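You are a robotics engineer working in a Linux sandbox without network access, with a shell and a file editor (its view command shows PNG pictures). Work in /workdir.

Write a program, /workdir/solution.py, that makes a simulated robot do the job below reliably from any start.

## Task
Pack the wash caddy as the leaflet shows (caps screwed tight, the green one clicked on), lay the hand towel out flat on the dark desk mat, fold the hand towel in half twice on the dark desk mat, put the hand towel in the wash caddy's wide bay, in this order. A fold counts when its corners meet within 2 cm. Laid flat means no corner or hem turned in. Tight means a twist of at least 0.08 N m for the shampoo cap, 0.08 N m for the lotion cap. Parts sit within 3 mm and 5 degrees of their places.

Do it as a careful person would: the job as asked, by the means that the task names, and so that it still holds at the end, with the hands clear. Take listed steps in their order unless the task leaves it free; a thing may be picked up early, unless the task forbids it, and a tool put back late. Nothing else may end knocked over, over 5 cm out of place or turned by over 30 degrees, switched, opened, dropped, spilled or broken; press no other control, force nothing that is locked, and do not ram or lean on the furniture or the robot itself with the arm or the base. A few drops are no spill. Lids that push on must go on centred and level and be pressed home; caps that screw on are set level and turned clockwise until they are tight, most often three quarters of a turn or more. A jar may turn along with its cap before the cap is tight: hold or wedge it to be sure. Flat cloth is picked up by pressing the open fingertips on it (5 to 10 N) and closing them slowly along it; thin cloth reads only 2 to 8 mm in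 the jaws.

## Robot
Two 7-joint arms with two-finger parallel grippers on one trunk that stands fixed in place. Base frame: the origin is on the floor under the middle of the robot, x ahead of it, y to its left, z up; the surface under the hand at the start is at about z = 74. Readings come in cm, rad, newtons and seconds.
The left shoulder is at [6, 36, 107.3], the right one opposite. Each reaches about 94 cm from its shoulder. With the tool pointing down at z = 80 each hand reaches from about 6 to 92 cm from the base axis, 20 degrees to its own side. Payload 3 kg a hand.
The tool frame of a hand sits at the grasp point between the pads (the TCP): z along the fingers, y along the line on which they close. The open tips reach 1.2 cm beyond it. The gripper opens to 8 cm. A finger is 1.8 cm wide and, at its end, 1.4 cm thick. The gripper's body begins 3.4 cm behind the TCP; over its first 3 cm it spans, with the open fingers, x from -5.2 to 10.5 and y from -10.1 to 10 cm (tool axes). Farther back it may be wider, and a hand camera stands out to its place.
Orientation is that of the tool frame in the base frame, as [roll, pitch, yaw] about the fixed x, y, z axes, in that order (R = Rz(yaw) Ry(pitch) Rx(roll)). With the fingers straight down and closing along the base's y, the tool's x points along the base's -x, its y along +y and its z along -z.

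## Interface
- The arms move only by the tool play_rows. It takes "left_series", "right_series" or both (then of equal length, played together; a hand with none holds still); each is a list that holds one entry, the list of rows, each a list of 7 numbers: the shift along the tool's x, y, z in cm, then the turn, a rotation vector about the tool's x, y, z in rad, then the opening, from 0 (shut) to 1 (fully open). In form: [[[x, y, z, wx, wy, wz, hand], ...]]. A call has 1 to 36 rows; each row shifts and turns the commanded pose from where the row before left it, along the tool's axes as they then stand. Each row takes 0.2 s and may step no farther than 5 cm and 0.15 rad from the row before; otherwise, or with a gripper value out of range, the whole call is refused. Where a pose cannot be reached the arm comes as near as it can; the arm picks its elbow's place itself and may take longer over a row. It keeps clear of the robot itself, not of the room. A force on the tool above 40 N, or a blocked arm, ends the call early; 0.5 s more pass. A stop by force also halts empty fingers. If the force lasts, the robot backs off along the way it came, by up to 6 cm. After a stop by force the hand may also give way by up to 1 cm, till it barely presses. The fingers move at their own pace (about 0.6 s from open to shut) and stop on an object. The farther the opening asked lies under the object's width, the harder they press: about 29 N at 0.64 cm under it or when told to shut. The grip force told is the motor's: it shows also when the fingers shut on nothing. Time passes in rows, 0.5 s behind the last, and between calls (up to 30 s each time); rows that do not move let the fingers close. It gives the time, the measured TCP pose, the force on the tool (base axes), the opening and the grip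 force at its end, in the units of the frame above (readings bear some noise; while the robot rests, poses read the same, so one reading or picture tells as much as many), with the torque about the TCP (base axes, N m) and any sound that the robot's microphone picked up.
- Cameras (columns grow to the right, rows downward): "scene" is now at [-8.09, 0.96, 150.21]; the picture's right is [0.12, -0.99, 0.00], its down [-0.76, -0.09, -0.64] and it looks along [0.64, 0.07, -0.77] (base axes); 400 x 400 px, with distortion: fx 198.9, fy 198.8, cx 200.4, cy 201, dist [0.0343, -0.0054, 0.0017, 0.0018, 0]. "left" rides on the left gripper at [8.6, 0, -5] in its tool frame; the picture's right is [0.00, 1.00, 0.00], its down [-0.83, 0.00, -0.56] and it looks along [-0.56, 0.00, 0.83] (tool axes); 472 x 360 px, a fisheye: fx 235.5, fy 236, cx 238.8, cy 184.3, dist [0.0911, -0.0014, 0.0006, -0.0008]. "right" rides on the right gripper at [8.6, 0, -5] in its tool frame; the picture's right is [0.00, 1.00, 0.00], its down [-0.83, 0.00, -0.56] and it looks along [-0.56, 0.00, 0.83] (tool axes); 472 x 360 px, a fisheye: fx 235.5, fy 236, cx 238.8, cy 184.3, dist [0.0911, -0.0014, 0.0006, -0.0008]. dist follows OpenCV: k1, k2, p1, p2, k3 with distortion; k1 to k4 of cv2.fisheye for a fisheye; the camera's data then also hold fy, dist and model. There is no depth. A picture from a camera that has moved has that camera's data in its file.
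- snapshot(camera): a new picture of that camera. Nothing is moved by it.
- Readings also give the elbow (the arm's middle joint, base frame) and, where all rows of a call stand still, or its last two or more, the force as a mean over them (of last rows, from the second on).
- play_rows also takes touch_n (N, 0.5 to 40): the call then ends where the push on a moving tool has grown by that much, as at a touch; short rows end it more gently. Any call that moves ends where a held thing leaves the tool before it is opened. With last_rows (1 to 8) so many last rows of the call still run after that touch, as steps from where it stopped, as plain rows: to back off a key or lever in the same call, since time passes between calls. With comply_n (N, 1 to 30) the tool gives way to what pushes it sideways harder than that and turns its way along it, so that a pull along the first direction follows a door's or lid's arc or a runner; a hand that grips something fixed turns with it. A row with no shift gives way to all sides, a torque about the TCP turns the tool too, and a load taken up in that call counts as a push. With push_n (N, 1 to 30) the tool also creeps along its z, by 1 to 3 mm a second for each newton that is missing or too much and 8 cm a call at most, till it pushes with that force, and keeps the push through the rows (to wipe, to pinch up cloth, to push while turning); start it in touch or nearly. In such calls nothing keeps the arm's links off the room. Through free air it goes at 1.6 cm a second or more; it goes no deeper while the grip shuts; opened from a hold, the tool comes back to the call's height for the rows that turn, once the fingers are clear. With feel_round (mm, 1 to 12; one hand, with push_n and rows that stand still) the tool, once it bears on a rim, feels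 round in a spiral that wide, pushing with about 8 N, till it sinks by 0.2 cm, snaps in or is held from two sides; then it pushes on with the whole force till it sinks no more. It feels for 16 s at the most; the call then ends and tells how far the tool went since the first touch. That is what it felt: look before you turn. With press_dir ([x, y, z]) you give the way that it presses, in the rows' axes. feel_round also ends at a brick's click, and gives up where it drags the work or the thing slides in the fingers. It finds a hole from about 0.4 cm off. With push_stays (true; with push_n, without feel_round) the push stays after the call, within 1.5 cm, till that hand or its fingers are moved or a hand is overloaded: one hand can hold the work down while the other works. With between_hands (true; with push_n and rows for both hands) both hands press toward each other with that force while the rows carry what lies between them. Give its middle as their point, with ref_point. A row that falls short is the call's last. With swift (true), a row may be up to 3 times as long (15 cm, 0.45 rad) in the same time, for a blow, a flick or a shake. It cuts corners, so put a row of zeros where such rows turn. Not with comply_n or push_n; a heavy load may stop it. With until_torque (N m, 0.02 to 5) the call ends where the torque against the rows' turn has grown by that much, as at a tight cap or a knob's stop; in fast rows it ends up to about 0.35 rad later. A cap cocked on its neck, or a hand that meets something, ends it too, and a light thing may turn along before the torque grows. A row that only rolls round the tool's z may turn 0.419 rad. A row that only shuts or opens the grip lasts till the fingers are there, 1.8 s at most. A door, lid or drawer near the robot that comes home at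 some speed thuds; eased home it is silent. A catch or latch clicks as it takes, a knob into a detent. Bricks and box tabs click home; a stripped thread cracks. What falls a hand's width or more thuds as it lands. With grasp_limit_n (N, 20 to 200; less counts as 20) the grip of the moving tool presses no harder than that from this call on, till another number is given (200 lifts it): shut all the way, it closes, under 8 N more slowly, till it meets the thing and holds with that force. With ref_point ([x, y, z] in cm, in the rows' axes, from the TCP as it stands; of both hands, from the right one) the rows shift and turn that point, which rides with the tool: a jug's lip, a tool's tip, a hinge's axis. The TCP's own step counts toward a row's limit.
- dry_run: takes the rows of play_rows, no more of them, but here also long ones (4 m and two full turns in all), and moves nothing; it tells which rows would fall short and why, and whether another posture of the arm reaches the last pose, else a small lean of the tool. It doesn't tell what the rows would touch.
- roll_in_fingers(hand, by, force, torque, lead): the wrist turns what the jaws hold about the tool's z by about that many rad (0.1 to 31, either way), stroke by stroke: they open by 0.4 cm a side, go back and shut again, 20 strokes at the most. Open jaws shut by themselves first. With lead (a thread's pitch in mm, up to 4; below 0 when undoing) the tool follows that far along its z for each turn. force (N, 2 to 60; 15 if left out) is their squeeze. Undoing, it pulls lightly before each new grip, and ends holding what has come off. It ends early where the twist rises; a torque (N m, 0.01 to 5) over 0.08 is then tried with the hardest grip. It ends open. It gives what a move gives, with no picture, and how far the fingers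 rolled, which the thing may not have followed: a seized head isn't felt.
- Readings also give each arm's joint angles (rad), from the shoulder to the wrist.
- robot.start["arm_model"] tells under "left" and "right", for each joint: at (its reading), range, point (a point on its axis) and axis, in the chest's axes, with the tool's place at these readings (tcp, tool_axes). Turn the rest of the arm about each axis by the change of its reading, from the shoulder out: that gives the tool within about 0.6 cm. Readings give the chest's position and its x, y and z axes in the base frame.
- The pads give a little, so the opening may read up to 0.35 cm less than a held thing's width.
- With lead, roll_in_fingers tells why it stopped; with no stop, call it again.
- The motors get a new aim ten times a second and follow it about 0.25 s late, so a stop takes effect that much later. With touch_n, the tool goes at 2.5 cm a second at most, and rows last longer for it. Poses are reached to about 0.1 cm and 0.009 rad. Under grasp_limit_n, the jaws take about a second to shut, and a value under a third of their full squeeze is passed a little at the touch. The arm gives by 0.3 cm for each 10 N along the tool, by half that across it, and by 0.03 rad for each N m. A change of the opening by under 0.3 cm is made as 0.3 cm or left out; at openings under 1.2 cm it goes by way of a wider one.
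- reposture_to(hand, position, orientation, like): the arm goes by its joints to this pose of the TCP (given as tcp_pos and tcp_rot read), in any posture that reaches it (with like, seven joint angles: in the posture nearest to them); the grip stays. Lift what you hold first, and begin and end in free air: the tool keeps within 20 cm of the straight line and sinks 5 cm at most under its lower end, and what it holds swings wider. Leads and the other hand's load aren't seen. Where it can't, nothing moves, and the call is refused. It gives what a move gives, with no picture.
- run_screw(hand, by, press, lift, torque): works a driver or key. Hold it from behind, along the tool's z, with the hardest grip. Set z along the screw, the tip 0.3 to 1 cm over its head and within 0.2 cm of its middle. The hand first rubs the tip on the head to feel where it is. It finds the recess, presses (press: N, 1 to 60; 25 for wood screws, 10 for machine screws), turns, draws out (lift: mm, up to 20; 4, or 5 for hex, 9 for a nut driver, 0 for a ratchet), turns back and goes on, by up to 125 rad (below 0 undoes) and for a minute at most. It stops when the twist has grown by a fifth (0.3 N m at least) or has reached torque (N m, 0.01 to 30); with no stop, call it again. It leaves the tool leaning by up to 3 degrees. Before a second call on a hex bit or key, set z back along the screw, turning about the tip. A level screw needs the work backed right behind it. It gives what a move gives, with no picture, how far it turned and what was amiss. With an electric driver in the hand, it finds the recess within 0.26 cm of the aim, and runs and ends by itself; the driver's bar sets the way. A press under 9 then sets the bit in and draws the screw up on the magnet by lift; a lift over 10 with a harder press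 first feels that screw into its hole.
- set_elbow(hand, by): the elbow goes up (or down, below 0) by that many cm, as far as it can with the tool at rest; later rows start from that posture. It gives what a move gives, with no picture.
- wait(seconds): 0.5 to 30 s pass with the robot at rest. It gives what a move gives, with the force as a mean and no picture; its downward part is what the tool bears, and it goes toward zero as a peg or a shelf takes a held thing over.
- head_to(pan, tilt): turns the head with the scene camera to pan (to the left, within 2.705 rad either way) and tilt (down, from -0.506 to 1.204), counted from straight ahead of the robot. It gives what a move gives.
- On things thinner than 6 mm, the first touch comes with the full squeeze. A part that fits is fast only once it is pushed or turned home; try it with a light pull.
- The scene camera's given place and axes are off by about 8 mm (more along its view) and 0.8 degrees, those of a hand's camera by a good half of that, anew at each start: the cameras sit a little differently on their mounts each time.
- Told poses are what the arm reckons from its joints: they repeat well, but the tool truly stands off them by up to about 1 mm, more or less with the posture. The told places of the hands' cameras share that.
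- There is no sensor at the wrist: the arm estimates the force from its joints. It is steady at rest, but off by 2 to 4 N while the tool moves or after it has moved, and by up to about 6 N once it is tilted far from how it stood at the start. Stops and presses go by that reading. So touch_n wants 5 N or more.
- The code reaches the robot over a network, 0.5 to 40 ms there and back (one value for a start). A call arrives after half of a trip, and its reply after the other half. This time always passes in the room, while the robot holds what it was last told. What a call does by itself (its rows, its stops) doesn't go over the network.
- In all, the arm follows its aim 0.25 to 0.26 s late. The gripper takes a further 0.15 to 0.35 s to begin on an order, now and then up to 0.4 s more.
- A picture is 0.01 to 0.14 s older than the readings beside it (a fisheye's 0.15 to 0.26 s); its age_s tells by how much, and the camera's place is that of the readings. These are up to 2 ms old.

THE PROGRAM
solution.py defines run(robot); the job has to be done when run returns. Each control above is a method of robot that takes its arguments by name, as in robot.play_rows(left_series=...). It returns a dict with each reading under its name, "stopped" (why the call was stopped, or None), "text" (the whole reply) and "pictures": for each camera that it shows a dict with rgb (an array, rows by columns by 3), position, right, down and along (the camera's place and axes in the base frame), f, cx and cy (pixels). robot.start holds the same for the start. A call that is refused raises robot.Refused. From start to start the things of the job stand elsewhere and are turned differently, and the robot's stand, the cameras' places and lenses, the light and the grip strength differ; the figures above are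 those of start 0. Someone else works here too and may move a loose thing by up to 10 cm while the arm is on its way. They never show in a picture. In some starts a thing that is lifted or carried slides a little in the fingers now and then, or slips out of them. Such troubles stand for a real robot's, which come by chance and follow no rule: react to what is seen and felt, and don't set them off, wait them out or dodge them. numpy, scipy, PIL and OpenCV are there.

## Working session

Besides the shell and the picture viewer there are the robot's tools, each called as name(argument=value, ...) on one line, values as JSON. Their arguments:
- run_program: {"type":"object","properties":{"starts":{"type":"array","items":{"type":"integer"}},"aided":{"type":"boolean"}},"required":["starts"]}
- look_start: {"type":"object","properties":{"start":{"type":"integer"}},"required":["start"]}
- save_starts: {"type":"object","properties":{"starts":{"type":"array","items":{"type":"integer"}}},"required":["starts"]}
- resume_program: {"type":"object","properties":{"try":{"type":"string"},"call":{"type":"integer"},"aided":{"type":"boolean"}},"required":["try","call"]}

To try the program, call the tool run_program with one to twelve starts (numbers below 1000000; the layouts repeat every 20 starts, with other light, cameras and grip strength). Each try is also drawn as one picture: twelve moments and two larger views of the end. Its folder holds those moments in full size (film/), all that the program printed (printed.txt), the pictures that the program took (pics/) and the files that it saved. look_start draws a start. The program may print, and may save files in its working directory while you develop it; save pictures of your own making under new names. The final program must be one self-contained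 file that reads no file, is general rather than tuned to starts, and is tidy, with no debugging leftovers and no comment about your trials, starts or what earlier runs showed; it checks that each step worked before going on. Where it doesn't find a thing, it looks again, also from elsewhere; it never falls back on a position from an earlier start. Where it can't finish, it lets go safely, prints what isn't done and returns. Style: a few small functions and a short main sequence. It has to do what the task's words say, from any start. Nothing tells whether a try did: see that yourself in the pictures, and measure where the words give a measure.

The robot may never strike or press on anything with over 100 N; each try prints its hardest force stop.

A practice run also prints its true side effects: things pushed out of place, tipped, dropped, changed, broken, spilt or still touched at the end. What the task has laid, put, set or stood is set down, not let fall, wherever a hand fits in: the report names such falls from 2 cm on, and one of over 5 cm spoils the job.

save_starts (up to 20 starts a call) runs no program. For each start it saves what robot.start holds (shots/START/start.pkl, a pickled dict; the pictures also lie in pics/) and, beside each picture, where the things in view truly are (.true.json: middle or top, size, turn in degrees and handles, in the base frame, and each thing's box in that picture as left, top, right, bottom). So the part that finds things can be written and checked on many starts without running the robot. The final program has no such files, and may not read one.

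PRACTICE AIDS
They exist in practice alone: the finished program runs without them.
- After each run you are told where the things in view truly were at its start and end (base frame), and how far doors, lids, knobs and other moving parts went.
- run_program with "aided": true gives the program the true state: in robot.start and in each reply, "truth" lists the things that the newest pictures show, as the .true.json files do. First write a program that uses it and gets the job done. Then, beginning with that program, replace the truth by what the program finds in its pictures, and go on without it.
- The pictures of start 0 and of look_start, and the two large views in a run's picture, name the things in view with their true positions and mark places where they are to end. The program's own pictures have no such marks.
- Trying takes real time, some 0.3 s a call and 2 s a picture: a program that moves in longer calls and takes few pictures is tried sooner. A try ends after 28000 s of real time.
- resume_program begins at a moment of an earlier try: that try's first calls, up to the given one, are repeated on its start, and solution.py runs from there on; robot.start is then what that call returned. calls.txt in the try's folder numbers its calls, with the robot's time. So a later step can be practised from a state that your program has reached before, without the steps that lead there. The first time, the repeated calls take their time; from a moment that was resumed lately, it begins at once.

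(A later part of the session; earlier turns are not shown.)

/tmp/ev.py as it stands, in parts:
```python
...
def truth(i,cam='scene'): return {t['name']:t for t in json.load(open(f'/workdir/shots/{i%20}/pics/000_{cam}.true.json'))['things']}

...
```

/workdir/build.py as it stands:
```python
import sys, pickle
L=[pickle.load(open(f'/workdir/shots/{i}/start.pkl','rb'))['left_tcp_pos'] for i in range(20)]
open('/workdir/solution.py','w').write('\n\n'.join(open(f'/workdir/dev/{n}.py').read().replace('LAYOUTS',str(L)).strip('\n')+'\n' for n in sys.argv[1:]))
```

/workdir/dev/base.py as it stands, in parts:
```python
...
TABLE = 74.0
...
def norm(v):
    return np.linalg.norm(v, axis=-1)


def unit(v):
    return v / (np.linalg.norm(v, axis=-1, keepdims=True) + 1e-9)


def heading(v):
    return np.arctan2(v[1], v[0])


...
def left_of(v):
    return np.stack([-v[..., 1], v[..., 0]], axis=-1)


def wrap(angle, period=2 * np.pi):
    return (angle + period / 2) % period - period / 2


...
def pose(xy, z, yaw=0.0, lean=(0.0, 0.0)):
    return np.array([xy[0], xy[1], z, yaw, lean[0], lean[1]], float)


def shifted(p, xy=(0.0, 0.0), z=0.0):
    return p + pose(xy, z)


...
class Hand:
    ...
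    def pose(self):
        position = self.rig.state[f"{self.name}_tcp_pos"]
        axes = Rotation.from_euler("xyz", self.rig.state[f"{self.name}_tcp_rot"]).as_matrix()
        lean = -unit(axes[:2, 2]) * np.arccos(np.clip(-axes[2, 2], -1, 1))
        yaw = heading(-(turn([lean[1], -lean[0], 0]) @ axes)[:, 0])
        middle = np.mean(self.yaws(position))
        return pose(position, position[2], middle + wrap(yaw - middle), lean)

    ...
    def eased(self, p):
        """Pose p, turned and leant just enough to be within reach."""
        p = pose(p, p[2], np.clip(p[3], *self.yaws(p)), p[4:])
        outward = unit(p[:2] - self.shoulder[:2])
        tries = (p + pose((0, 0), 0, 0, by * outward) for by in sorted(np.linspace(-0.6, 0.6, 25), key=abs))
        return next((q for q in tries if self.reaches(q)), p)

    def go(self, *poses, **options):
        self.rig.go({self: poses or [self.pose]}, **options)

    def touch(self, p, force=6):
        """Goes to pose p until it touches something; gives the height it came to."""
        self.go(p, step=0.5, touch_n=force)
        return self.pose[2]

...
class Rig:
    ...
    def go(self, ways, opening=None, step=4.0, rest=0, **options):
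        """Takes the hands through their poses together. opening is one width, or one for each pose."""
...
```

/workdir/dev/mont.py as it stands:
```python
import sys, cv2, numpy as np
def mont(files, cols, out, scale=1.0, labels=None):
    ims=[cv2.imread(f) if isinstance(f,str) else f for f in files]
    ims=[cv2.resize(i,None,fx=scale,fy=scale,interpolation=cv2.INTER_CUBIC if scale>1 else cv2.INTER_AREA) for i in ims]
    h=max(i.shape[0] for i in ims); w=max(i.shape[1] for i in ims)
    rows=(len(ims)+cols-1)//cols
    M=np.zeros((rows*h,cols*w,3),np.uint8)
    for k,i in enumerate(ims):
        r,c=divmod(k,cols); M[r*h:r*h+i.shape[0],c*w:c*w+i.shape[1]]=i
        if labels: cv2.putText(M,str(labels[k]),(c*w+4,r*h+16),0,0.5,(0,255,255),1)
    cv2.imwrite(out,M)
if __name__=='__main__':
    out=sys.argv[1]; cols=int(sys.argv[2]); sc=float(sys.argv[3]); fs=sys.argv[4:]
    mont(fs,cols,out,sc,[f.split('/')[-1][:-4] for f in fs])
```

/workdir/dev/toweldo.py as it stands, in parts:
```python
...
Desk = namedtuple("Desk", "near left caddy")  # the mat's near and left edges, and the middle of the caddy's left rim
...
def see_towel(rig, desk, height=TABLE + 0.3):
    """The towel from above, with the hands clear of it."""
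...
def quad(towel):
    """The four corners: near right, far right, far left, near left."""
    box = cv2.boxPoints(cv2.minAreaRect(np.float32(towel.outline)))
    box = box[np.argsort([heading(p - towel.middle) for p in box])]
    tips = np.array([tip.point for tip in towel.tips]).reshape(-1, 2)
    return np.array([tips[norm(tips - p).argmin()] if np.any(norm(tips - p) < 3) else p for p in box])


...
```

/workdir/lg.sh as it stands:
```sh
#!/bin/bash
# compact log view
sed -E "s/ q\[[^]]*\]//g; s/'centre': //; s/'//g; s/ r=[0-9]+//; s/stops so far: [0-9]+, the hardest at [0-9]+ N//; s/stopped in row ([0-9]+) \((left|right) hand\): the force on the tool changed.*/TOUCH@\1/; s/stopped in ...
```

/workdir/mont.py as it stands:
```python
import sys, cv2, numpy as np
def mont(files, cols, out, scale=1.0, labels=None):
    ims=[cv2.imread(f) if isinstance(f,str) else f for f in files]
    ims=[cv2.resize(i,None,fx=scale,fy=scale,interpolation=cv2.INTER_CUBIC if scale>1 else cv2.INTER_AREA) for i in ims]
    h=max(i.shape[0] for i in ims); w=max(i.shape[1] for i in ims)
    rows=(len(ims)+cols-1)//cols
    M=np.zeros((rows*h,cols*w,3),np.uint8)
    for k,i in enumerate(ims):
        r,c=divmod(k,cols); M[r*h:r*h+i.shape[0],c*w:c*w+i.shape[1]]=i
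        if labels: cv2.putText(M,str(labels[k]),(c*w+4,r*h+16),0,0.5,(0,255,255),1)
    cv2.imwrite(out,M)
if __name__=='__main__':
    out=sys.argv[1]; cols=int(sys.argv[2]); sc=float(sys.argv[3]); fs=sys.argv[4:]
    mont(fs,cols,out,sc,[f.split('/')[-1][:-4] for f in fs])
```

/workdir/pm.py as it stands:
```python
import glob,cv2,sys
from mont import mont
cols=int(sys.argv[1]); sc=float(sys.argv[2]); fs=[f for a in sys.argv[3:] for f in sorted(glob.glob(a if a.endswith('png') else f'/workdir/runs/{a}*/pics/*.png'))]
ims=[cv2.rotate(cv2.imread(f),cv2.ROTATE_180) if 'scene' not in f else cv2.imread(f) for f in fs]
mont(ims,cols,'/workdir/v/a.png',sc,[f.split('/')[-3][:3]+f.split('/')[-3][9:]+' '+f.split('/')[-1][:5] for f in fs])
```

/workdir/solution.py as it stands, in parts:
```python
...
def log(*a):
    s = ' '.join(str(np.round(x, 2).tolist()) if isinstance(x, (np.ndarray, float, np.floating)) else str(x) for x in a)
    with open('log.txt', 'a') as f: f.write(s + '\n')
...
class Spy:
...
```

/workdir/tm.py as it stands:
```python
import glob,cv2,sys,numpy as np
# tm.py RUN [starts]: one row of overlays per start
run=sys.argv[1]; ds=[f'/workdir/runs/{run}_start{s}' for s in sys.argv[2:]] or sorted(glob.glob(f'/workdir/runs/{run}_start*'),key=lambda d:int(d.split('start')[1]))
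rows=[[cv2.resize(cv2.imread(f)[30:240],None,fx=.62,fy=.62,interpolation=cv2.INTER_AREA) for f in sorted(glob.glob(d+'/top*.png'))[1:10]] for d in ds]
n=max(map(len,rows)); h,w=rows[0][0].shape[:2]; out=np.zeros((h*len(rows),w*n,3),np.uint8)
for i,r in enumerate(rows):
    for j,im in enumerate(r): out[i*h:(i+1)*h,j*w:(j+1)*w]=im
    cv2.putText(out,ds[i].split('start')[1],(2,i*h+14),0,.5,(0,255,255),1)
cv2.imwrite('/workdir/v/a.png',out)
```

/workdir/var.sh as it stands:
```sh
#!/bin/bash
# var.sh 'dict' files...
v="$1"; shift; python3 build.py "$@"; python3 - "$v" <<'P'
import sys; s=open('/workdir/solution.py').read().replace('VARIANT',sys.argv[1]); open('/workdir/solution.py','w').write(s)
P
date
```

```bash
cd /workdir; ls runs/018_start18/film; python3 tm.py 018 1 2 3 4 7 18 19; python3 ph.py 018 1; python3 ph.py 018 2
```

```text
00_0s.png
01_14s.png
02_37s.png
03_62s.png
04_85s.png
05_106s.png
06_137s.png
07_166s.png
08_198s.png
09_234s.png
10_281s.png
11_327s.png
1 [0.42, 0.3] pre(-3.8,-1.5,-2.6)(-3.4,1.4,-2.0) G1(-0.0,-1.1,-1.1)(-0.1,0.4,1.0) REL1(-0.1,-1.2,-1.1)(0.0,0.5,1.0) ->(5.6,-0.5,-1.5)(3.3,0.5,-2.1)
2 [0.53, 0.25] pre(-3.3,-1.3,-2.6)(-3.1,1.0,-1.5) G1(0.1,-1.3,-1.2)(-0.2,0.2,0.8) REL1(-0.1,-1.3,-1.2)(-0.0,0.2,0.8) ->(3.6,-1.0,-1.2)(2.8,0.6,-2.0)
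3 [0.43, 0.42] pre(-4.3,-1.6,-2.7)(-4.3,1.5,-1.7) G1(0.1,-1.0,-1.2)(-0.1,0.8,0.3) REL1(-0.0,-1.1,-1.2)(-0.1,0.9,0.4) ->(2.1,-0.5,-1.2)(10.6,-0.1,-1.8)
4 [0.57, 0.46] pre(-4.9,-1.5,-2.6)(-4.3,1.4,-2.1) G1(0.0,-1.0,-1.1)(-0.0,0.2,0.2) REL1(-0.1,-1.0,-1.1)(0.0,0.3,0.4) ->(3.6,-0.9,-1.3)(5.4,0.2,-2.2)
6 [0.41, 0.26] pre(-3.5,-1.5,-2.7)(-3.2,1.3,-1.9) G1(0.1,-1.1,-1.2)(-0.1,0.1,0.9) REL1(-0.1,-1.1,-1.1)(0.1,0.2,0.9) ->(3.8,-0.5,-1.4)(3.0,0.9,-2.1)
7 [0.59, 0.4] pre(-3.7,-1.6,-2.7)(-3.4,1.6,-1.9) G1(0.1,-1.3,-1.1)(-0.2,0.3,1.0) REL1(-0.1,-1.3,-1.1)(-0.0,0.3,1.0) ->(3.3,-1.1,-1.3)(3.5,0.7,-2.0)
8 [0.25, 0.29] pre(-3.0,-1.3,-3.1)(-2.3,1.5,-1.9) G1(0.1,-1.2,-1.1)(-0.1,-0.4,0.2) REL1(-0.0,-1.2,-1.0)(-0.0,-0.4,0.2)
9 [0.44, 0.28] pre(-3.6,-1.7,-2.6)(-3.2,0.8,-1.9) G1(-0.0,-1.3,-1.1)(0.0,0.1,0.0) REL1(-0.1,-1.3,-1.0)(0.0,0.1,0.0) ->(3.1,-0.9,-1.1)(1.6,-0.1,-2.0)
18 [0.58, 0.43] pre(-3.8,-1.7,-2.7)(-3.2,1.3,-2.7) G1(0.0,-1.6,-1.2)(0.1,0.6,-1.4) REL1(-0.1,-1.5,-1.1)(-0.0,0.6,-1.3) ->(4.3,-1.1,-1.8)(4.3,0.0,-1.1)
19 [0.42, 0.24] pre(-3.4,-1.2,-2.6)(-3.1,1.5,-2.0) G1(0.1,-1.2,-1.2)(0.1,0.4,-0.0) REL1(-0.1,-1.2,-1.2)(0.1,0.5,0.0) ->(3.0,-0.5,-1.1)(1.7,0.1,-2.1)
1 [0.95] pre(4.2,3.3,-2.0)(4.5,4.1,-2.6) G2(3.4,1.3,0.3)(3.7,1.9,-0.7) REL2(3.7,1.1,0.3)(3.5,2.9,-0.2) ->(3.8,-3.3,-2.5)(4.2,-2.3,-2.2)
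2 [0.74] pre(2.2,3.3,-2.0)(2.0,4.5,-2.7) G2(1.9,0.6,1.5)(2.1,0.1,-1.2) REL2(1.7,-0.6,1.6)(2.1,0.9,-0.6) ->(2.6,-3.0,-3.2)(2.8,-1.8,-2.0)
3 [0.84] pre(10.4,2.8,-1.6)(10.2,3.3,-2.6) G2(8.9,3.1,-1.4)(7.9,3.7,-2.6) REL2(7.7,-3.0,-4.2)(8.8,3.5,-2.1) ->(9.7,-2.6,-4.5)(9.9,-1.8,-3.9)
4 [0.78] pre(5.3,2.6,-2.2)(4.8,3.9,-2.7) G2(4.4,1.1,1.5)(3.1,2.8,-1.9) REL2(4.5,-0.5,1.5)(3.0,3.1,0.6) ->(4.9,-3.6,-3.2)(5.1,-2.6,-2.6)
6 [0.78] pre(3.9,3.8,-1.8)(3.0,4.7,-2.5) G2(3.4,0.7,0.4)(2.7,0.3,-1.2)
7 [0.68] pre(4.4,3.0,-2.0)(3.5,4.6,-2.6) G2(3.7,0.7,1.8)(2.6,1.3,-1.5) REL2(3.9,-1.0,1.3)(2.4,2.0,-0.1) ->(4.3,-3.2,-3.3)(3.6,-2.5,-2.0)
9 [0.69] pre(1.0,2.2,-1.9)(2.2,3.9,-2.5) G2(1.2,-0.2,0.2)(1.2,0.2,-0.2) REL2(1.1,-0.2,-0.0)(1.2,0.2,0.2) ->(0.9,-2.1,-3.6)(2.4,-1.9,-2.5)
18 [0.67] pre(5.2,2.3,-1.0)(4.9,3.5,-2.6) G2(5.3,0.5,1.1)(2.9,2.7,-1.8) REL2(5.3,-1.2,0.1)(3.1,3.0,0.8) ->(5.1,-2.6,-3.5)(4.6,-2.7,-2.8)
19 [0.73] pre(2.5,3.2,-1.8)(4.3,4.2,-2.4) G2(2.3,0.4,1.7)(3.1,2.1,-0.8) REL2(2.2,-1.1,1.4)(3.6,1.9,0.6) ->(2.5,-2.9,-3.6)(4.4,-2.5,-2.9)
```

View /workdir/v/a.png

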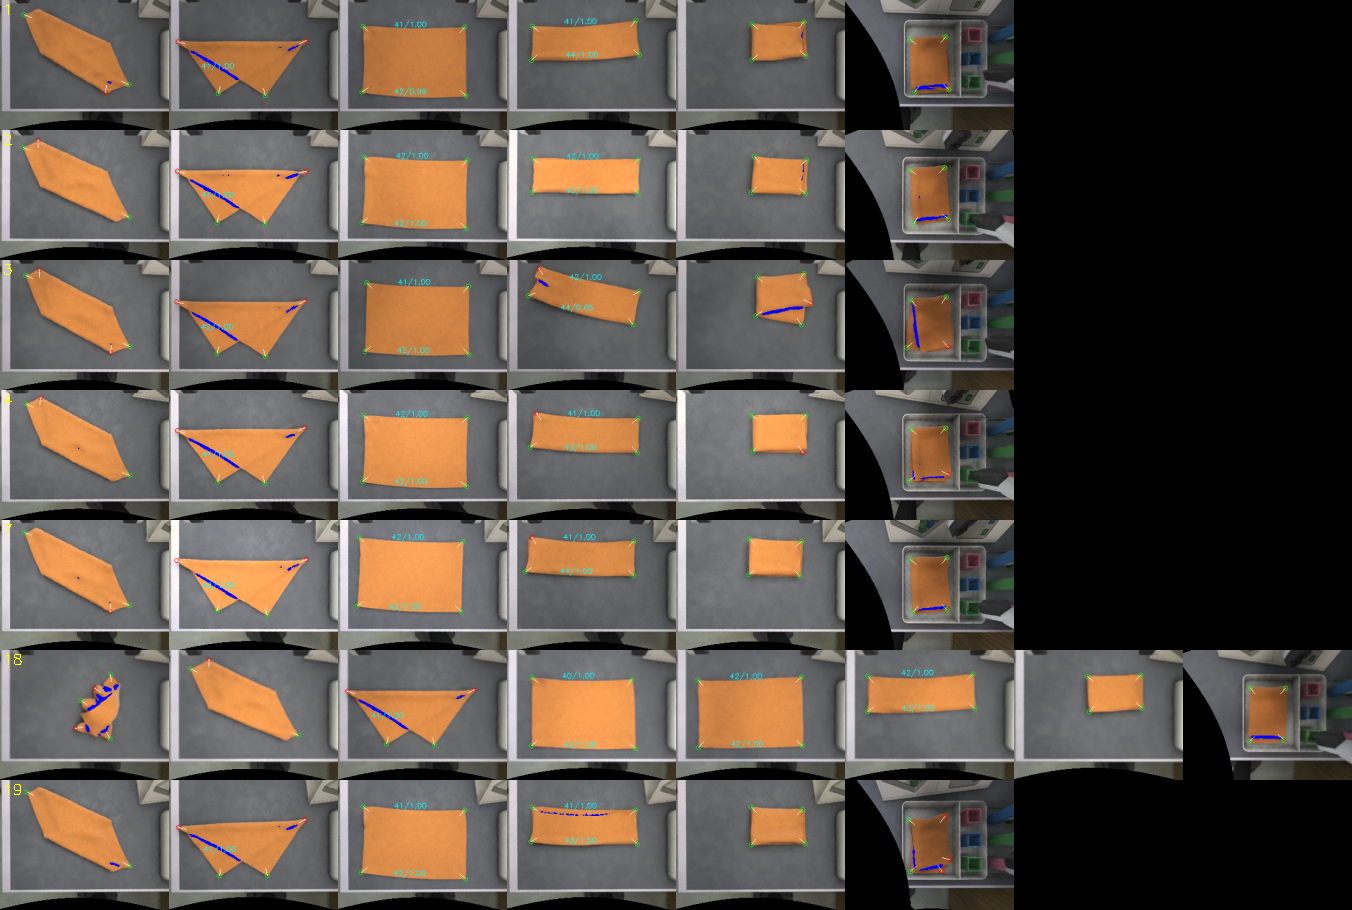

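View /workdir/runs/018_start18/film.png

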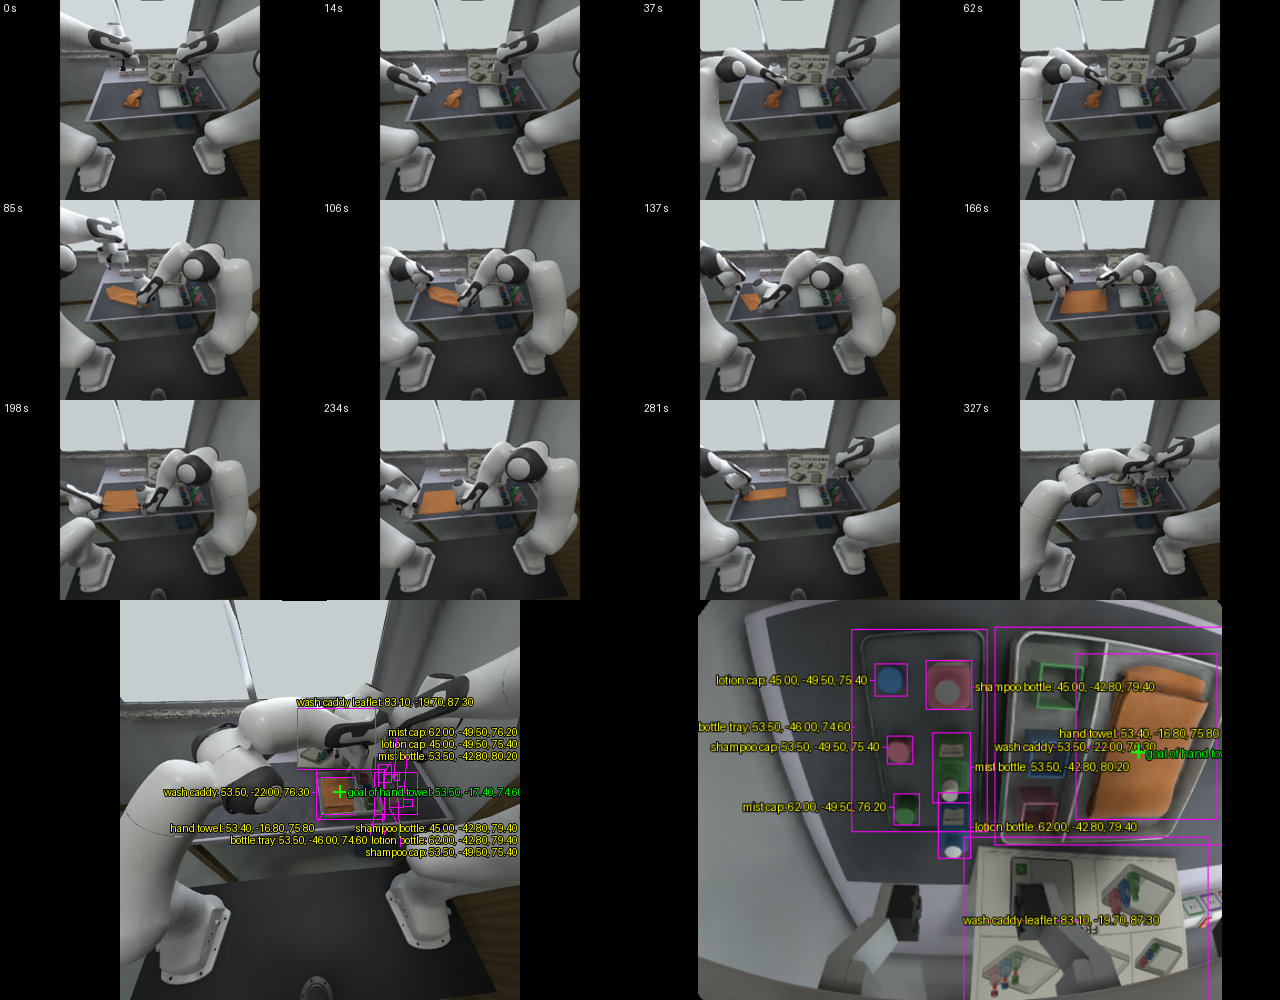

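```bash
cd /workdir; python3 st.py 017; grep -n "REL2\|TOP\|G3" runs/018_start7/log.txt | cut -c1-200; grep -n -B3 -A3 "TOP 6" runs/018_start7/log.txt | ./lg.sh | cut -c1-220;  grep -B2 "TOP 6" runs/018_start4/log.txt | ./lg.sh | cut -c1-220; grep -B2 "TOP 8" runs/018_start18/log.txt | ./lg.sh | cut -c1-220; grep DESK runs/018_start{4,7,18}/log.txt; tail -5 runs/018_start7/calls.txt; cat dev/e9.py
```

```text
0 tdh[a pose was out of reach] flat(27.3,40.6,26.3,41.7) sk-0.9 F1 R(-0.3,0.1,2.5) L(-1.1,-0.5,0.9) | F2 C(0.5,0.1)B(-0.6,-0.1)A(0.7,1.6) z2.4 M2.1
1 tdh[stopped in row 3 (left hand): the force ] 
2 tdddtdd[the towel does not come flat] 
3 tdd[stopped in row 3 (left hand): the held t]dtdh[the towel does not come flat] 
4 tdh[stopped in row 7 (left hand): the force ]h flat(27.7,41.0,26.1,41.5) sk-0.4 F1 R(0.7,-0.4,2.1) L(-0.4,-0.2,1.0) | F2 C(1.2,-0.2)B(0.6,-0.6)A(1.5,1.4) z2.0 M2.2 | F3 C(-1.0,14.5)B(-0.5,14.6)A(-1.6,12.8) z1.2 M14.6
6 tdh[the packet is out of reach] flat(27.7,41.3,26.9,41.5) sk-0.5 F1 R(1.6,0.4,2.1) L(0.0,-0.1,0.9) | F2 C(2.0,0.4)B(2.7,0.6)A(1.6,1.9) z2.6 M2.8
7 tdh[stopped in row 3 (left hand): the force ] 
8 tdh[a pose was out of reach] flat(27.7,41.3,27.0,41.6) sk-0.6 F1 R(0.2,0.6,2.6) L(-0.9,-0.7,0.9) | F2 C(1.2,0.6)B(0.6,0.5)A(1.6,1.6) z2.6 M2.3
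9 tdtdh flat(27.6,41.0,26.8,41.7) sk0.0 F1 R(0.2,0.1,2.4) L(-0.2,0.0,2.2) | F2 C(0.8,0.0)B(0.3,0.6)A(0.4,2.1) z2.5 M2.1 | F3 C(0.6,-0.3)B(-0.6,-1.1)A(-0.8,1.0) z3.4 M2.1
13 tdh flat(27.5,41.1,26.2,41.7) sk0.1 F1 R(-0.0,0.1,2.4) L(-0.1,-0.3,0.9) | F2 C(0.7,-0.1)B(0.4,-0.6)A(1.0,0.9) z2.3 M1.6 | F3 C(1.4,17.0)B(1.4,17.2)A(0.2,15.4) z1.1 M17.3
18 tdh flat(27.7,40.9,27.0,41.8) sk-0.2 F1 R(0.7,0.2,2.6) L(0.8,-0.5,0.7) | F2 C(1.5,0.1)B(0.8,0.3)A(0.3,1.6) z2.5 M1.9 | F3 C(1.0,0.3)B(0.2,0.2)A(0.0,2.5) z3.5 M2.5
19 tdh[stopped in row 3 (left hand): the force ] 
17:TOP 1 0.24 [([39.1, 7.1], 1), ([65.2, 7.0], 1), ([59.4, 13.4], 0), ([54.5, 19.1], 1), ([43.3, 21.3], 0)] [[42.3, 21.1, 74.3], [54.6, 18.6, 74.3], [64.5, 7.6, 74.6], [48.3, 18.6, 76.8]] 0.23
32:TOP 2 0.57 [([40.3, -0.3], 1), ([69.7, 41.9], 1), ([37.8, 7.3], 0)] [[69.0, 41.6, 74.3], [50.5, 29.0, 74.3], [40.4, 0.0, 74.7], [46.9, 14.8, 74.3]] 0.56
55:TOP 3 0.6 [([36.4, 12.2], 1), ([58.9, -3.6], 0), ([58.3, 48.5], 0), ([38.0, 32.5], 1)] [[57.6, 47.5, 76.3], [38.0, 32.4, 74.8], [58.6, -3.1, 75.4], [36.4, 12.3, 74.5]] 0.59
78:TOP 4 1.02 [([37.9, 2.1], 1), ([66.0, 1.4], 1), ([67.7, 43.0], 1), ([40.1, 43.9], 1)] [[67.1, 43.0, 74.7], [40.1, 43.8, 74.8], [37.8, 2.2, 74.3], [65.5, 1.7, 74.8]] 1.0
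108:TOP 5 0.51 [([52.3, 0.6], 1), ([66.1, 0.5], 1), ([67.6, 41.7], 0), ([53.8, 44.3], 1)] [[66.7, 43.2, 74.3], [67.5, 41.6, 74.9], [65.7, 0.9, 75.7], [65.7, 1.6, 74.6]] 0.52
120:REL2 [[61.62, 5.38, 79.17, -0.03, -0.02, -0.55]] [[64.1, 7.3, 79.1], [65.5, 4.3, 80.5], [65.6, 1.1, 75.8], [65.6, 1.9, 74.6]]
125:TOP 6 0.26 [([52.0, 1.8], 1), ([66.1, 1.1], 1), ([67.1, 22.0], 1), ([52.6, 22.3], 1)] [[65.1, 2.8, 77.2], [65.8, 2.1, 75.9], [65.7, 1.1, 75.3], [65.6, 1.9, 74.4]] 0.26
134:G3 [[59.64, 16.83, 77.55, -0.04, 0.01, 0.32]] [[64.9, 2.3, 77.2], [65.6, 1.5, 75.9], [65.5, 0.5, 75.3], [65.5, 1.2, 74.4]]
146:TOP 7 0.26 [([38.7, -30.2], 1), ([59.7, -30.1], 1), ([59.0, -15.4], 1), ([37.8, -16.3], 1)] [[40.7, -29.8, 77.5], [39.5, -29.5, 76.4], [38.3, -30.2, 75.7], [39.0, -29.0, 74.9]] 0.26
122- #93 t=219.8 l:p[61.5,3.37,84.09] F[-1.1,1.1,-2.6] g6.97 
123- #94 t=222.5 l:p[55.74,19.99,106.05] F[-2.2,-0.4,-2.3] g7.97 
124- #95 snap left
125:TOP 6 0.26 [([52.0,1.8],1),([66.1,1.1],1),([67.1,22.0],1),([52.6,22.3],1)] [[65.1,2.8,77.2],[65.8,2.1,75.9],[65.7,1.1,75.3],[65.6,1.9,74.4]] 0.26
126-FOLDED? [14.64,21.07] 0.26 0.0
127- #96 t=225.1 l:p[59.83,20.49,80.39] F[-0.6,0.7,-0.7] g6.97 
128- #97 t=227.8 {touch_n: 5} l:p[59.82,20.36,76.22] F[-2.5,-0.9,-0.6] g6.97 TOUCH@11
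 #91 t=238.1 l:p[55.61,30.1,105.96] F[-1.1,-0.7,2.2] g8.0
 #92 snap left
TOP 6 0.28 [([49.7,10.5],0),([64.7,9.5],1),([64.5,31.0],1),([50.0,30.7],1)] [[64.0,10.7,76.5],[63.8,9.7,75.9],[62.8,9.4,75.0],[63.1,10.2,74.4]] 0.28
 #120 t=294.9 l:p[60.75,25.15,105.99] F[-0.6,1.0,0.5] g7.99
 #121 snap left
TOP 8 0.27 [([56.3,5.2],1),([69.7,5.5],1),([69.1,27.1],1),([54.8,26.4],1)] [[69.3,7.6,75.6],[68.8,7.4,76.3],[69.8,6.5,74.5],[69.4,5.4,74.9]] 0.27
runs/018_start4/log.txt:DESK Desk(near=np.float64(30.62821359718392), left=np.float64(58.07479347044311), caddy=array([48.5, -2.5])) [-0.246, 0.099, 0.663, 0.004, 0.004, 0.0, 0.001, -0.001]
runs/018_start7/log.txt:DESK Desk(near=np.float64(30.79318760515865), left=np.float64(48.0539621490782), caddy=array([ 48.5, -12.5])) [0.028, -0.19, -0.1, 0.008, 0.008, 0.002, 0.001, -0.001]
runs/018_start18/log.txt:DESK Desk(near=np.float64(35.81164335381594), left=np.float64(53.13946478433171), caddy=array([53.5, -7.5])) [0.083, 0.209, 0.403, 0.0, -0.002, -0.003, 0.001, -0.002]
106 247.9 s snapshot
107 249.6 s play_rows
108 250.7 s play_rows
109 253.5 s play_rows
110 253.5 s snapshot
def run(robot):
    rig = Rig(Spy(robot)); L, Rh = rig.left, rig.right; c = np.array([48.5, -17, 76.3])
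    V = VARIANT
    log('VAR', V)
    Y = np.array([0.0, 1.0]); x = 37.2 + V['mid']
    Rh.go([48, -45, 102], down(0))
    if not hem_grip(rig, {L: (np.array([x, 50.0]), Y, 0)}, V['o'], V['a'], V['roll'], V.get('roll2'), pics=False): return
    p0 = L.pos[:2]; goal = np.array([x + 0.5, 8.8 + V['short']])
    def way(fr): return {L: [(at(p0 + (goal - p0) * f, 75.5 + z), turn([t, 0, 0]) @ down(0), None) for f, z, t in fr]}
    rig.follow(way([(0.35, 12, V['air'] * 0.6), (0.6, 13, V['air']), (0.87, 9, V['air']), (1, V['h'], V['tilt'])]), step=1.5, rest=2)
    L.go(opening=V['open'], rest=3)
    L.go(L.pos + [0, -2, 5]); L.go(L.pos + [0, 6, 6], down(0), rest=2); show(rig, ['hand towel'], 'left')
    rig.follow({L: [([45, 45, 100], down(0), 8)], Rh: [([46, -10, 100], down(1.6), 8)]})
    Rh.go([44, 12, 92], down(np.pi), rest=2); show(rig, ['hand towel'], 'right')
    K = np.array(rig.robot.truth['hand towel']['own_corners'])[:, :2]
    e = np.array([K[:, 0].mean() + 6.3, K[:, 1].min() + 0.3])
    if not hem_grip(rig, {Rh: (e, -Y, np.pi)}, 7, 5.3, 0.2, 0.32, pics=True): return
    p = Rh.pos
    rig.follow({Rh: [(p + [0, 13, 15], down(np.pi), None), (p + [0, 13, 25], None, None)]}, step=2, rest=2); robot.snapshot(camera='right'); robot.snapshot(camera='scene')
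    b = np.array([c[0], c[1] + 5.2])
    rig.follow({Rh: [(at(b + [8.5, 0], 102), down(np.pi / 2), None), (at(b + [8.5, 0], 93), None, None)]}, step=2, spin=0.1, rest=2); robot.snapshot(camera='right')
    rig.follow({Rh: [(at(b + [-5.7, 0], 78.3), None, None)]}, step=1.3, rest=2); show(rig, ['hand towel'], 'right')
    Rh.go(opening=7, rest=3); robot.snapshot(camera='right')
    Rh.go(Rh.pos + [0, 0, 12], rest=2); show(rig, ['hand towel'], 'right')
```

```bash
cd /workdir
cat > dev/x1.py <<'E'
P = {}
def cs(rig, tag):
    rig.robot.snapshot(camera='left')
    C = np.array(rig.robot.truth['hand towel']['own_corners']); log(tag, rig.left.pose.round(2), rig.left.gap, C.tolist(), 'M', max(norm(a[:2]-b[:2]) for a in C for b in C))
def ridge_move(rig, a, yaw_a, b, yaw_b, v):
    h = rig.left
    h.go(h.eased(pose(a, TABLE + 12, yaw_a)), pose(a, TABLE + 5.5, yaw_a), opening=v['o'])
    h.touch(pose(a, TABLE + 1, yaw_a), 5)
    push = dict(push_n=v['f'])
    h.go(rest=4, **push)
    p = h.pose
    sh = np.minimum(np.arange(0.07, 1.3, 0.07), 1)
    h.go(*[p] * len(sh), opening=v['o'] * (1 - sh), **push)
    cs(rig, 'G')
    z0 = h.pose[2]
    h.go(pose(a, TABLE + 16, yaw_a), step=2, rest=2)
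    cs(rig, 'H'); rig.robot.snapshot(camera='scene'); rig.robot.snapshot(camera='right')
    h.go(pose(b, TABLE + 16, yaw_b), pose(b, TABLE + 8, yaw_b), step=2.5)
    h.touch(pose(b, TABLE + 1, yaw_b), 6)
    cs(rig, 'D')
    p = h.pose; w = np.r_[np.linspace(h.gap, v['o'], 12), v['o'], v['o']]
    h.go(*[p] * len(w), opening=w, push_n=v['f2'])
    h.go(shifted(h.pose, z=5), pose(b, TABLE + 16, yaw_b), step=2, rest=2)
    cs(rig, 'E')
def run(robot):
    rig = Rig(Spy(robot)); V = VARIANT
    desk = Desk(*V['desk'][:2], np.array(V['desk'][2:]))
    bay = desk.caddy - [0, 9.9]
    towel = see_towel(rig, desk, TABLE + 1.2); c = quad(towel); mid = c.mean(axis=0)
    way = unit(c[:2].mean(axis=0) - c[2:].mean(axis=0))
    rig.right.go(rig.right.eased(pose(bay + [0, -22], TABLE + 22, 1.57, (0, -0.3))))
    for v in V['list']:
        log('VAR', v)
        yaw = heading(way) + v['turn']
        ridge_move(rig, mid + v['s'] * way, yaw, bay + [v['s'], 0], yaw + wrap(0 - heading(way)), v)
        if v.get('back'): ridge_move(rig, bay + [v['s'], 0], yaw + wrap(0 - heading(way)), mid + v['s'] * way, yaw, v)
E
./var.sh "dict(desk=(30.8,48.05,48.5,-12.5),list=[dict(o=8,f=10,f2=6,s=2,turn=0,back=1),dict(o=8,f=10,f2=6,s=0,turn=1.57)])" base dbg kitsee kitdo towelsee toweldo x1
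```

```text
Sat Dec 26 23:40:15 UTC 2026
```

resume_program(try="018_start7", call=95, aided=true)

```text
start 7: the program crashed; ended at 301 s after 37 calls; force stops 2, the hardest at 40 N; side effects: hand towel is still touched; picture: runs/019_start7/film.png
truly, at the start (base frame, cm): shampoo bottle middle [40.0, -47.8, 79.4], turned -90.0 degrees; lotion bottle middle [57.0, -47.8, 79.4], turned -90.0 degrees; mist bottle middle [48.5, -47.8, 80.2], turned -90.0 degrees; shampoo cap middle [48.5, -54.5, 75.4], turned -90.0 degrees; lotion cap middle [40.0, -54.5, 75.4], turned -90.0 degrees; mist cap middle [57.0, -54.5, 76.2], turned -90.0 degrees; hand towel middle [49.9, 11.5, 76.6], its own corners [[42.3, 21.1, 74.3], [54.6, 18.6, 74.3], [64.5, 7.6, 74.6], [48.3, 18.6, 76.8]], 23% lying open; dark desk mat top [53.5, -11.0, 74.0], turned -90.0 degrees; wash caddy's wide bay top [48.5, -22.4, 74.6], turned -90.0 degrees; wash caddy middle [48.5, -27.0, 76.3], turned -90.0 degrees; socket bar switch middle [88.9, 14.8, 82.1], turned to -6.0 degrees (shut -6.0, open 6.0); bottle tray middle [48.5, -51.0, 74.6], turned -90.0 degrees; wash caddy leaflet middle [75.5, -28.0, 87.3], turned -90.0 degrees
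truly, at the end (base frame, cm): shampoo bottle middle [40.0, -47.8, 79.4], turned -90.0 degrees; lotion bottle middle [57.0, -47.8, 79.4], turned -90.0 degrees; mist bottle middle [48.5, -47.8, 80.2], turned -90.0 degrees; shampoo cap middle [48.5, -54.5, 75.4], turned -90.0 degrees; lotion cap middle [40.0, -54.5, 75.4], turned -90.0 degrees; mist cap middle [57.0, -54.5, 76.2], turned -90.0 degrees; hand towel middle [59.1, 11.0, 75.8], its own corners [[65.6, 5.3, 78.1], [66.1, 4.9, 77.0], [66.0, 4.1, 76.2], [62.3, 5.1, 74.2]], 18% lying open; dark desk mat top [53.5, -11.0, 74.0], turned -90.0 degrees; wash caddy's wide bay top [48.5, -22.4, 74.6], turned -90.0 degrees; bottle tray middle [48.5, -51.0, 74.6], turned -90.0 degrees; wash caddy middle [48.5, -27.0, 76.3], turned -90.0 degrees; socket bar switch middle [88.9, 14.8, 82.1], turned to -6.0 degrees (shut -6.0, open 6.0); wash caddy leaflet middle [75.5, -28.0, 87.3], turned -90.0 degrees
truly, parts that move: socket bar switch turns from -6 (shut) to 6 (open) degrees: -6 at the start, -6 to -6 on the way, -6 at the end
Traceback (most recent call last):
  File "solution.py", line 1134, in run
    ridge_move(rig, mid + v['s'] * way, yaw, bay + [v['s'], 0], yaw + wrap(0 - heading(way)), v)
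    ~~~~~~~~~~^^^^^^^^^^^^^^^^^^^^^^^^^^^^^^^^^^^^^^^^^^^^^^^^^^^^^^^^^^^^^^^^^^^^^^^^^^^^^^^^^^
  File "solution.py", line 1112, in ridge_move
    h.go(*[p] * len(sh), opening=v['o'] * (1 - sh), **push)
    ~~~~^^^^^^^^^^^^^^^^^^^^^^^^^^^^^^^^^^^^^^^^^^^^^^^^^^^
  File "solution.py", line 117, in go
    self.rig.go({self: poses or [self.pose]}, **options)
    ~~~~~~~~~~~^^^^^^^^^^^^^^^^^^^^^^^^^^^^^^^^^^^^^^^^^
  File "solution.py", line 179, in go
    raise Trouble(reply["stopped"] or "a pose was out of reach")
<run_path>.Trouble: stopped in row 7 (left hand): the held thing left the tool; the commanded pose is now the measured one
```

```bash
cd /workdir; ./lg.sh runs/019*/log.txt | cut -c1-200; python3 pm.py 5 0.6 019
```

```text
 #1 t=223.9 l:p[55.89,20.1,106.03] F[-1.8,-0.1,-0.1] g7.97 
 #2 snap left
TOP 1 0.26 [([52.5,1.4],1),([66.7,0.6],1),([67.7,21.6],1),([53.0,21.9],1)] [[65.1,2.8,77.2],[65.8,2.1,75.9],[65.7,1.1,75.3],[65.6,1.9,74.4]] 0.26
 #3 t=227.3 r:p[48.5,-44.49,96.05] F[-0.3,0.9,1.2] g3.97 
VAR {o: 8,f: 10,f2: 6,s: 2,turn: 0,back: 1}
 #4 t=230.8 l:p[59.81,9.41,79.44] F[-1.7,-3.5,-2.0] g7.97 
 #5 t=232.7 {touch_n: 5} l:p[59.87,9.4,77.15] F[-2.4,-0.4,0.1] g7.97 TOUCH@7
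 #6 t=234.2 {push_n: 10} l:p[59.9,9.37,76.57] F[-1.7,-1.6,11.5] g7.97 
 #7 t=241.5 {push_n: 10} l:p[60.01,9.33,76.7] F[-1.1,-3.3,9.5] g1.64 
 #8 snap left
G [60.01,9.33,76.7,-1.61,-0.0,0.0] 1.64 [[64.5,4.3,76.9],[64.6,2.6,75.7],[64.7,1.6,75.1],[64.4,2.3,74.3]] M 2.71
 #9 t=243.9 l:p[59.78,9.43,89.46] F[0.2,0.8,-1.7] g1.61 
 #10 snap left
H [59.78,9.43,89.46,-1.61,0.01,-0.0] 1.61 [[63.6,3.6,87.8],[63.4,2.3,86.2],[63.3,1.7,85.5],[62.4,2.9,83.3]] M 1.92
 #11 snap scene
 #12 snap right
 #13 t=248.1 l:p[50.58,-22.44,82.01] F[-1.4,-0.8,-0.2] g1.49 
 #14 t=250.4 {touch_n: 6} l:p[50.5,-22.42,79.01] F[0.7,-1.0,1.3] g1.49 TOUCH@9
 #15 snap left
D [50.5,-22.42,79.01,0.01,-0.0,0.0] 1.49 [[56.0,-18.6,77.4],[57.3,-18.2,76.9],[58.5,-18.6,75.7],[56.4,-18.3,75.2]] M 2.5
 #16 t=258.7 {push_n: 6} l:p[50.5,-22.41,77.33] F[-2.2,0.8,6.0] g7.97 
 #17 t=261.0 l:p[50.54,-22.47,89.68] F[-1.4,-1.3,-0.7] g8.0 
 #18 snap left
E [50.54,-22.47,89.68,-0.0,0.01,-0.0] 8.0 [[56.9,-17.0,76.6],[57.4,-17.0,76.0],[58.6,-18.0,75.3],[56.6,-17.8,74.9]] M 2.01
 #19 t=262.2 l:p[50.51,-22.39,79.56] F[-1.5,-1.1,-0.4] g8.0 
 #20 t=264.1 {touch_n: 5} l:p[50.55,-22.42,77.56] F[-2.4,-1.6,1.2] g8.0 TOUCH@7
 #21 t=265.6 {push_n: 10} l:p[50.58,-22.47,77.22] F[-2.3,-0.5,10.3] g7.97 
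 #22 t=273.0 {push_n: 10} l:p[50.63,-22.58,77.26] F[-4.1,-2.2,9.9] g2.29 
 #23 snap left
G [50.63,-22.58,77.26,0.0,-0.0,0.01] 2.29 [[56.4,-18.8,76.1],[56.6,-18.9,75.5],[57.6,-19.6,74.9],[56.0,-20.9,74.8]] M 2.14
 #24 t=275.3 l:p[50.41,-22.33,89.27] F[-0.5,-2.1,-0.8] g2.17 
 #25 snap left
H [50.41,-22.33,89.27,0.0,0.0,-0.01] 2.17 [[56.2,-18.7,88.1],[56.5,-18.8,87.4],[57.3,-19.5,86.8],[55.6,-20.7,86.6]] M 2.1
 #26 snap scene
 #27 snap right
 #28 t=279.6 l:p[60.11,9.31,82.01] F[-2.2,-1.4,-2.3] g2.01 
 #29 t=282.5 {touch_n: 6} l:p[60.03,9.35,77.48] F[-0.8,-0.9,-1.1] g2.01 TOUCH@12
 #30 snap left
D [60.03,9.35,77.48,-1.62,0.0,-0.0] 2.01 [[63.9,3.9,76.5],[63.6,3.4,75.4],[63.1,2.6,74.8],[61.6,4.3,74.3]] M 2.33
 #31 t=286.9 {push_n: 6} l:p[60.02,9.28,76.3] F[-0.8,-0.1,6.3] g7.94 
 #32 t=289.4 l:p[59.75,9.47,89.71] F[-2.2,-0.3,-1.3] g7.97 
 #33 snap left
E [59.75,9.47,89.71,-1.61,-0.01,0.0] 7.97 [[65.1,2.8,76.3],[65.3,2.5,75.6],[65.0,2.0,74.7],[62.0,3.4,74.2]] M 3.42
VAR {o: 8,f: 10,f2: 6,s: 0,turn: 1.57}
 #34 t=293.0 l:p[59.98,11.4,79.47] F[-1.6,-0.2,-2.2] g7.97 
 #35 t=294.4 {touch_n: 5} l:p[60.0,11.47,78.25] F[-1.1,-1.8,-0.6] g7.97 TOUCH@4
 #36 t=296.0 {push_n: 10} l:p[59.99,11.41,77.35] F[-2.5,0.0,8.0] g7.94 
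 #37 t=301.1 {push_n: 10} l:p[60.17,11.26,77.34] F[-1.7,-1.7,5.7] g3.78 stopped in row 7 (left hand): the held thing left the tool; the commanded pose is now the measured one
```

View /workdir/v/a.png

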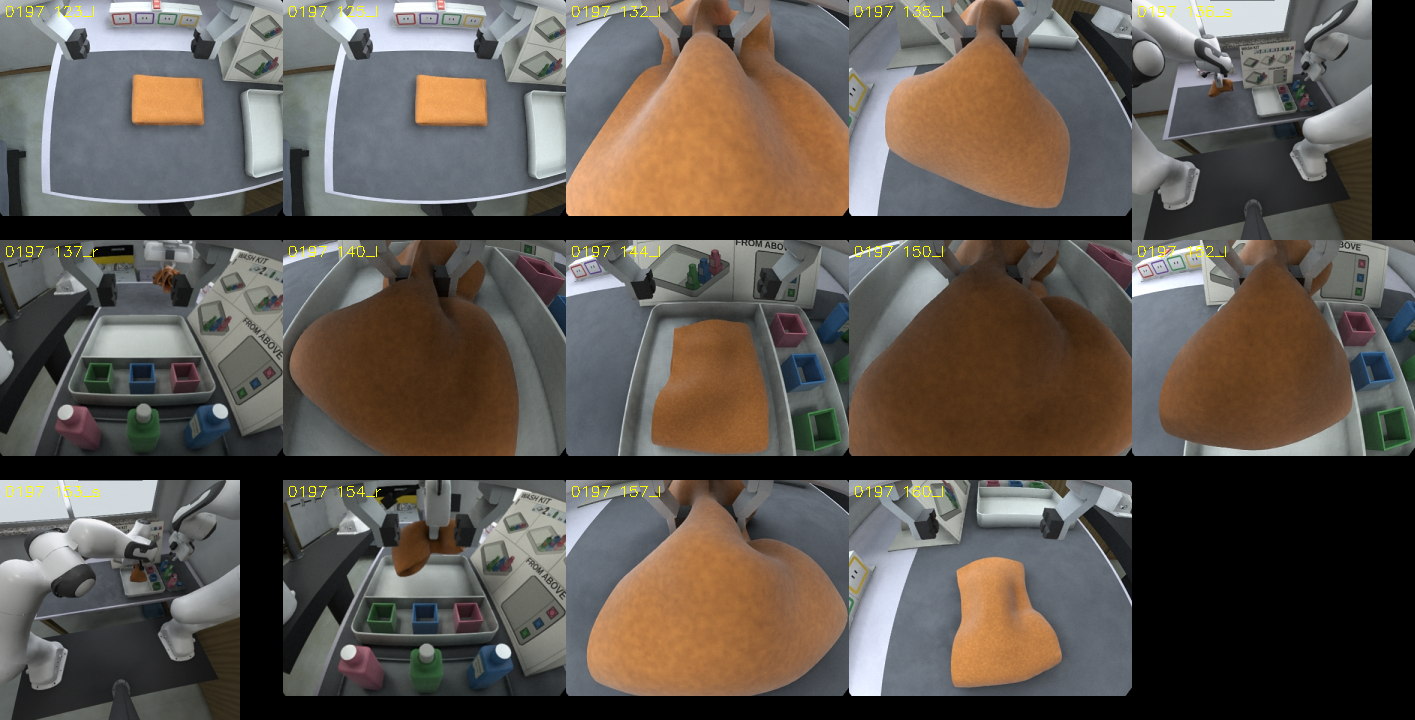

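```bash
cd /workdir; cat > dev/x1.py <<'E'
P = {}
def cs(rig, tag, way):
    rig.robot.snapshot(camera='left')
    C = np.array(rig.robot.truth['hand towel']['own_corners']); R = np.array([[*left_of(way), 0], [*-way, 0], [0, 0, 1]])
    log(tag, rig.left.pose[2], rig.left.gap, 'D', R @ (C[3] - rig.left.pose[:3]), 'CBA', ((C[2::-1] - C[3]) @ R.T).round(1).tolist(), 'M', max(norm(a[:2]-b[:2]) for a in C for b in C))
def run(robot):
    rig = Rig(Spy(robot)); v = VARIANT; h = rig.left
    log('VAR', v)
    desk = Desk(30.8, 48.05, np.array([48.5, -12.5])); bay = desk.caddy - [0, 9.9]
    way = unit(np.array([-0.03, -1.0])); side = left_of(way)
    a = np.array([65.9, 1.3]) - side * v['lat'] - way * (v['d'] + v['o'] / 2); yaw = heading(side)
    rig.right.go(rig.right.eased(pose(bay + [0, -22], TABLE + 22, 1.57, (0, -0.3))))
    h.go(h.eased(pose(a, TABLE + 12, yaw)), pose(a, TABLE + 5.5, yaw), opening=v['o'])
    cs(rig, 'S', way)
    h.touch(pose(a, TABLE + 1, yaw), 5)
    push = dict(push_n=v['f'])
    h.go(rest=4, **push)
    p = h.pose; sh = np.minimum(np.arange(0.07, 1.3, 0.07), 1); o = v['o']
    h.go(*[shifted(p, way * v['k1'] * min(s * o, o - 1.6) / 2) for s in sh], opening=o * (1 - sh), **push)
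    cs(rig, 'G', way)
    p = h.pose; z0 = p[2]
    h.go(shifted(p, -way * 2, 5), shifted(p, -way * 4, 17), step=2, rest=2)
    cs(rig, 'H', way); rig.robot.snapshot(camera='right')
    way = np.array([-1.0, 0]); side = left_of(way); yaw = heading(side)
    b = bay + side * (7 - v['lat']) + way * (10.5 - v['d'] - 0.8 - (1 - v['k2']) * (o - 1.6) / 2)
    h.go(h.eased(pose(b - way * v['drag'], z0 + 17, yaw)), step=2.5, rest=2); rig.robot.snapshot(camera='right')
    h.go(*[h.eased(pose(b - way * v['drag'] * s, z0 + z, yaw)) for s, z in ((1, 11), (0.4, 6), (0, 2.5))], step=1.3)
    cs(rig, 'L', way)
    h.touch(h.eased(pose(b, z0, yaw)), 8); h.go(rest=6, push_n=v['f2'])
    cs(rig, 'D', way); rig.robot.snapshot(camera='right')
    p = h.pose; w = np.r_[np.linspace(h.gap, v['o2'], 12), v['o2'], v['o2']]
    h.go(*[shifted(p, -way * v['k2'] * (x - w[0]) / 2) for x in w], opening=w, push_n=v['f2'])
    cs(rig, 'O', way)
    h.go(shifted(h.pose, z=5), shifted(h.pose, z=12), step=2, rest=2)
    cs(rig, 'E', way); rig.robot.snapshot(camera='right')
E
./var.sh "dict(o=8,o2=8,f=10,f2=8,d=3,lat=4,k1=1,k2=1,drag=8)" base dbg kitsee kitdo towelsee toweldo x1
```

```text
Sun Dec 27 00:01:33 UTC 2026
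```

resume_program(try="018_start7", call=95, aided=true)

```text
start 7: the program ran to its end; ended at 256 s after 23 calls; force stops 0; side effects: none; picture: runs/020_start7/film.png
truly, at the start (base frame, cm): shampoo bottle middle [40.0, -47.8, 79.4], turned -90.0 degrees; lotion bottle middle [57.0, -47.8, 79.4], turned -90.0 degrees; mist bottle middle [48.5, -47.8, 80.2], turned -90.0 degrees; shampoo cap middle [48.5, -54.5, 75.4], turned -90.0 degrees; lotion cap middle [40.0, -54.5, 75.4], turned -90.0 degrees; mist cap middle [57.0, -54.5, 76.2], turned -90.0 degrees; hand towel middle [49.9, 11.5, 76.6], its own corners [[42.3, 21.1, 74.3], [54.6, 18.6, 74.3], [64.5, 7.6, 74.6], [48.3, 18.6, 76.8]], 23% lying open; dark desk mat top [53.5, -11.0, 74.0], turned -90.0 degrees; wash caddy's wide bay top [48.5, -22.4, 74.6], turned -90.0 degrees; wash caddy middle [48.5, -27.0, 76.3], turned -90.0 degrees; socket bar switch middle [88.9, 14.8, 82.1], turned to -6.0 degrees (shut -6.0, open 6.0); bottle tray middle [48.5, -51.0, 74.6], turned -90.0 degrees; wash caddy leaflet middle [75.5, -28.0, 87.3], turned -90.0 degrees
truly, at the end (base frame, cm): shampoo bottle middle [40.0, -47.8, 79.4], turned -90.0 degrees; lotion bottle middle [57.0, -47.8, 79.4], turned -90.0 degrees; mist bottle middle [48.5, -47.8, 80.2], turned -90.0 degrees; shampoo cap middle [48.5, -54.5, 75.4], turned -90.0 degrees; lotion cap middle [40.0, -54.5, 75.4], turned -90.0 degrees; mist cap middle [57.0, -54.5, 76.2], turned -90.0 degrees; hand towel middle [48.1, -23.1, 76.4], its own corners [[40.7, -29.2, 76.4], [39.6, -29.4, 75.7], [38.5, -29.2, 75.1], [45.5, -28.8, 74.9]], 22% lying open; dark desk mat top [53.5, -11.0, 74.0], turned -90.0 degrees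; wash caddy's wide bay top [48.5, -22.4, 74.6], turned -90.0 degrees; wash caddy middle [48.5, -27.0, 76.3], turned -90.0 degrees; bottle tray middle [48.5, -51.0, 74.6], turned -90.0 degrees; wash caddy leaflet middle [75.5, -28.0, 87.3], turned -90.0 degrees
truly, parts that move: socket bar switch turns from -6 (shut) to 6 (open) degrees: -6 at the start, -6 to -6 on the way, -6 at the end
```

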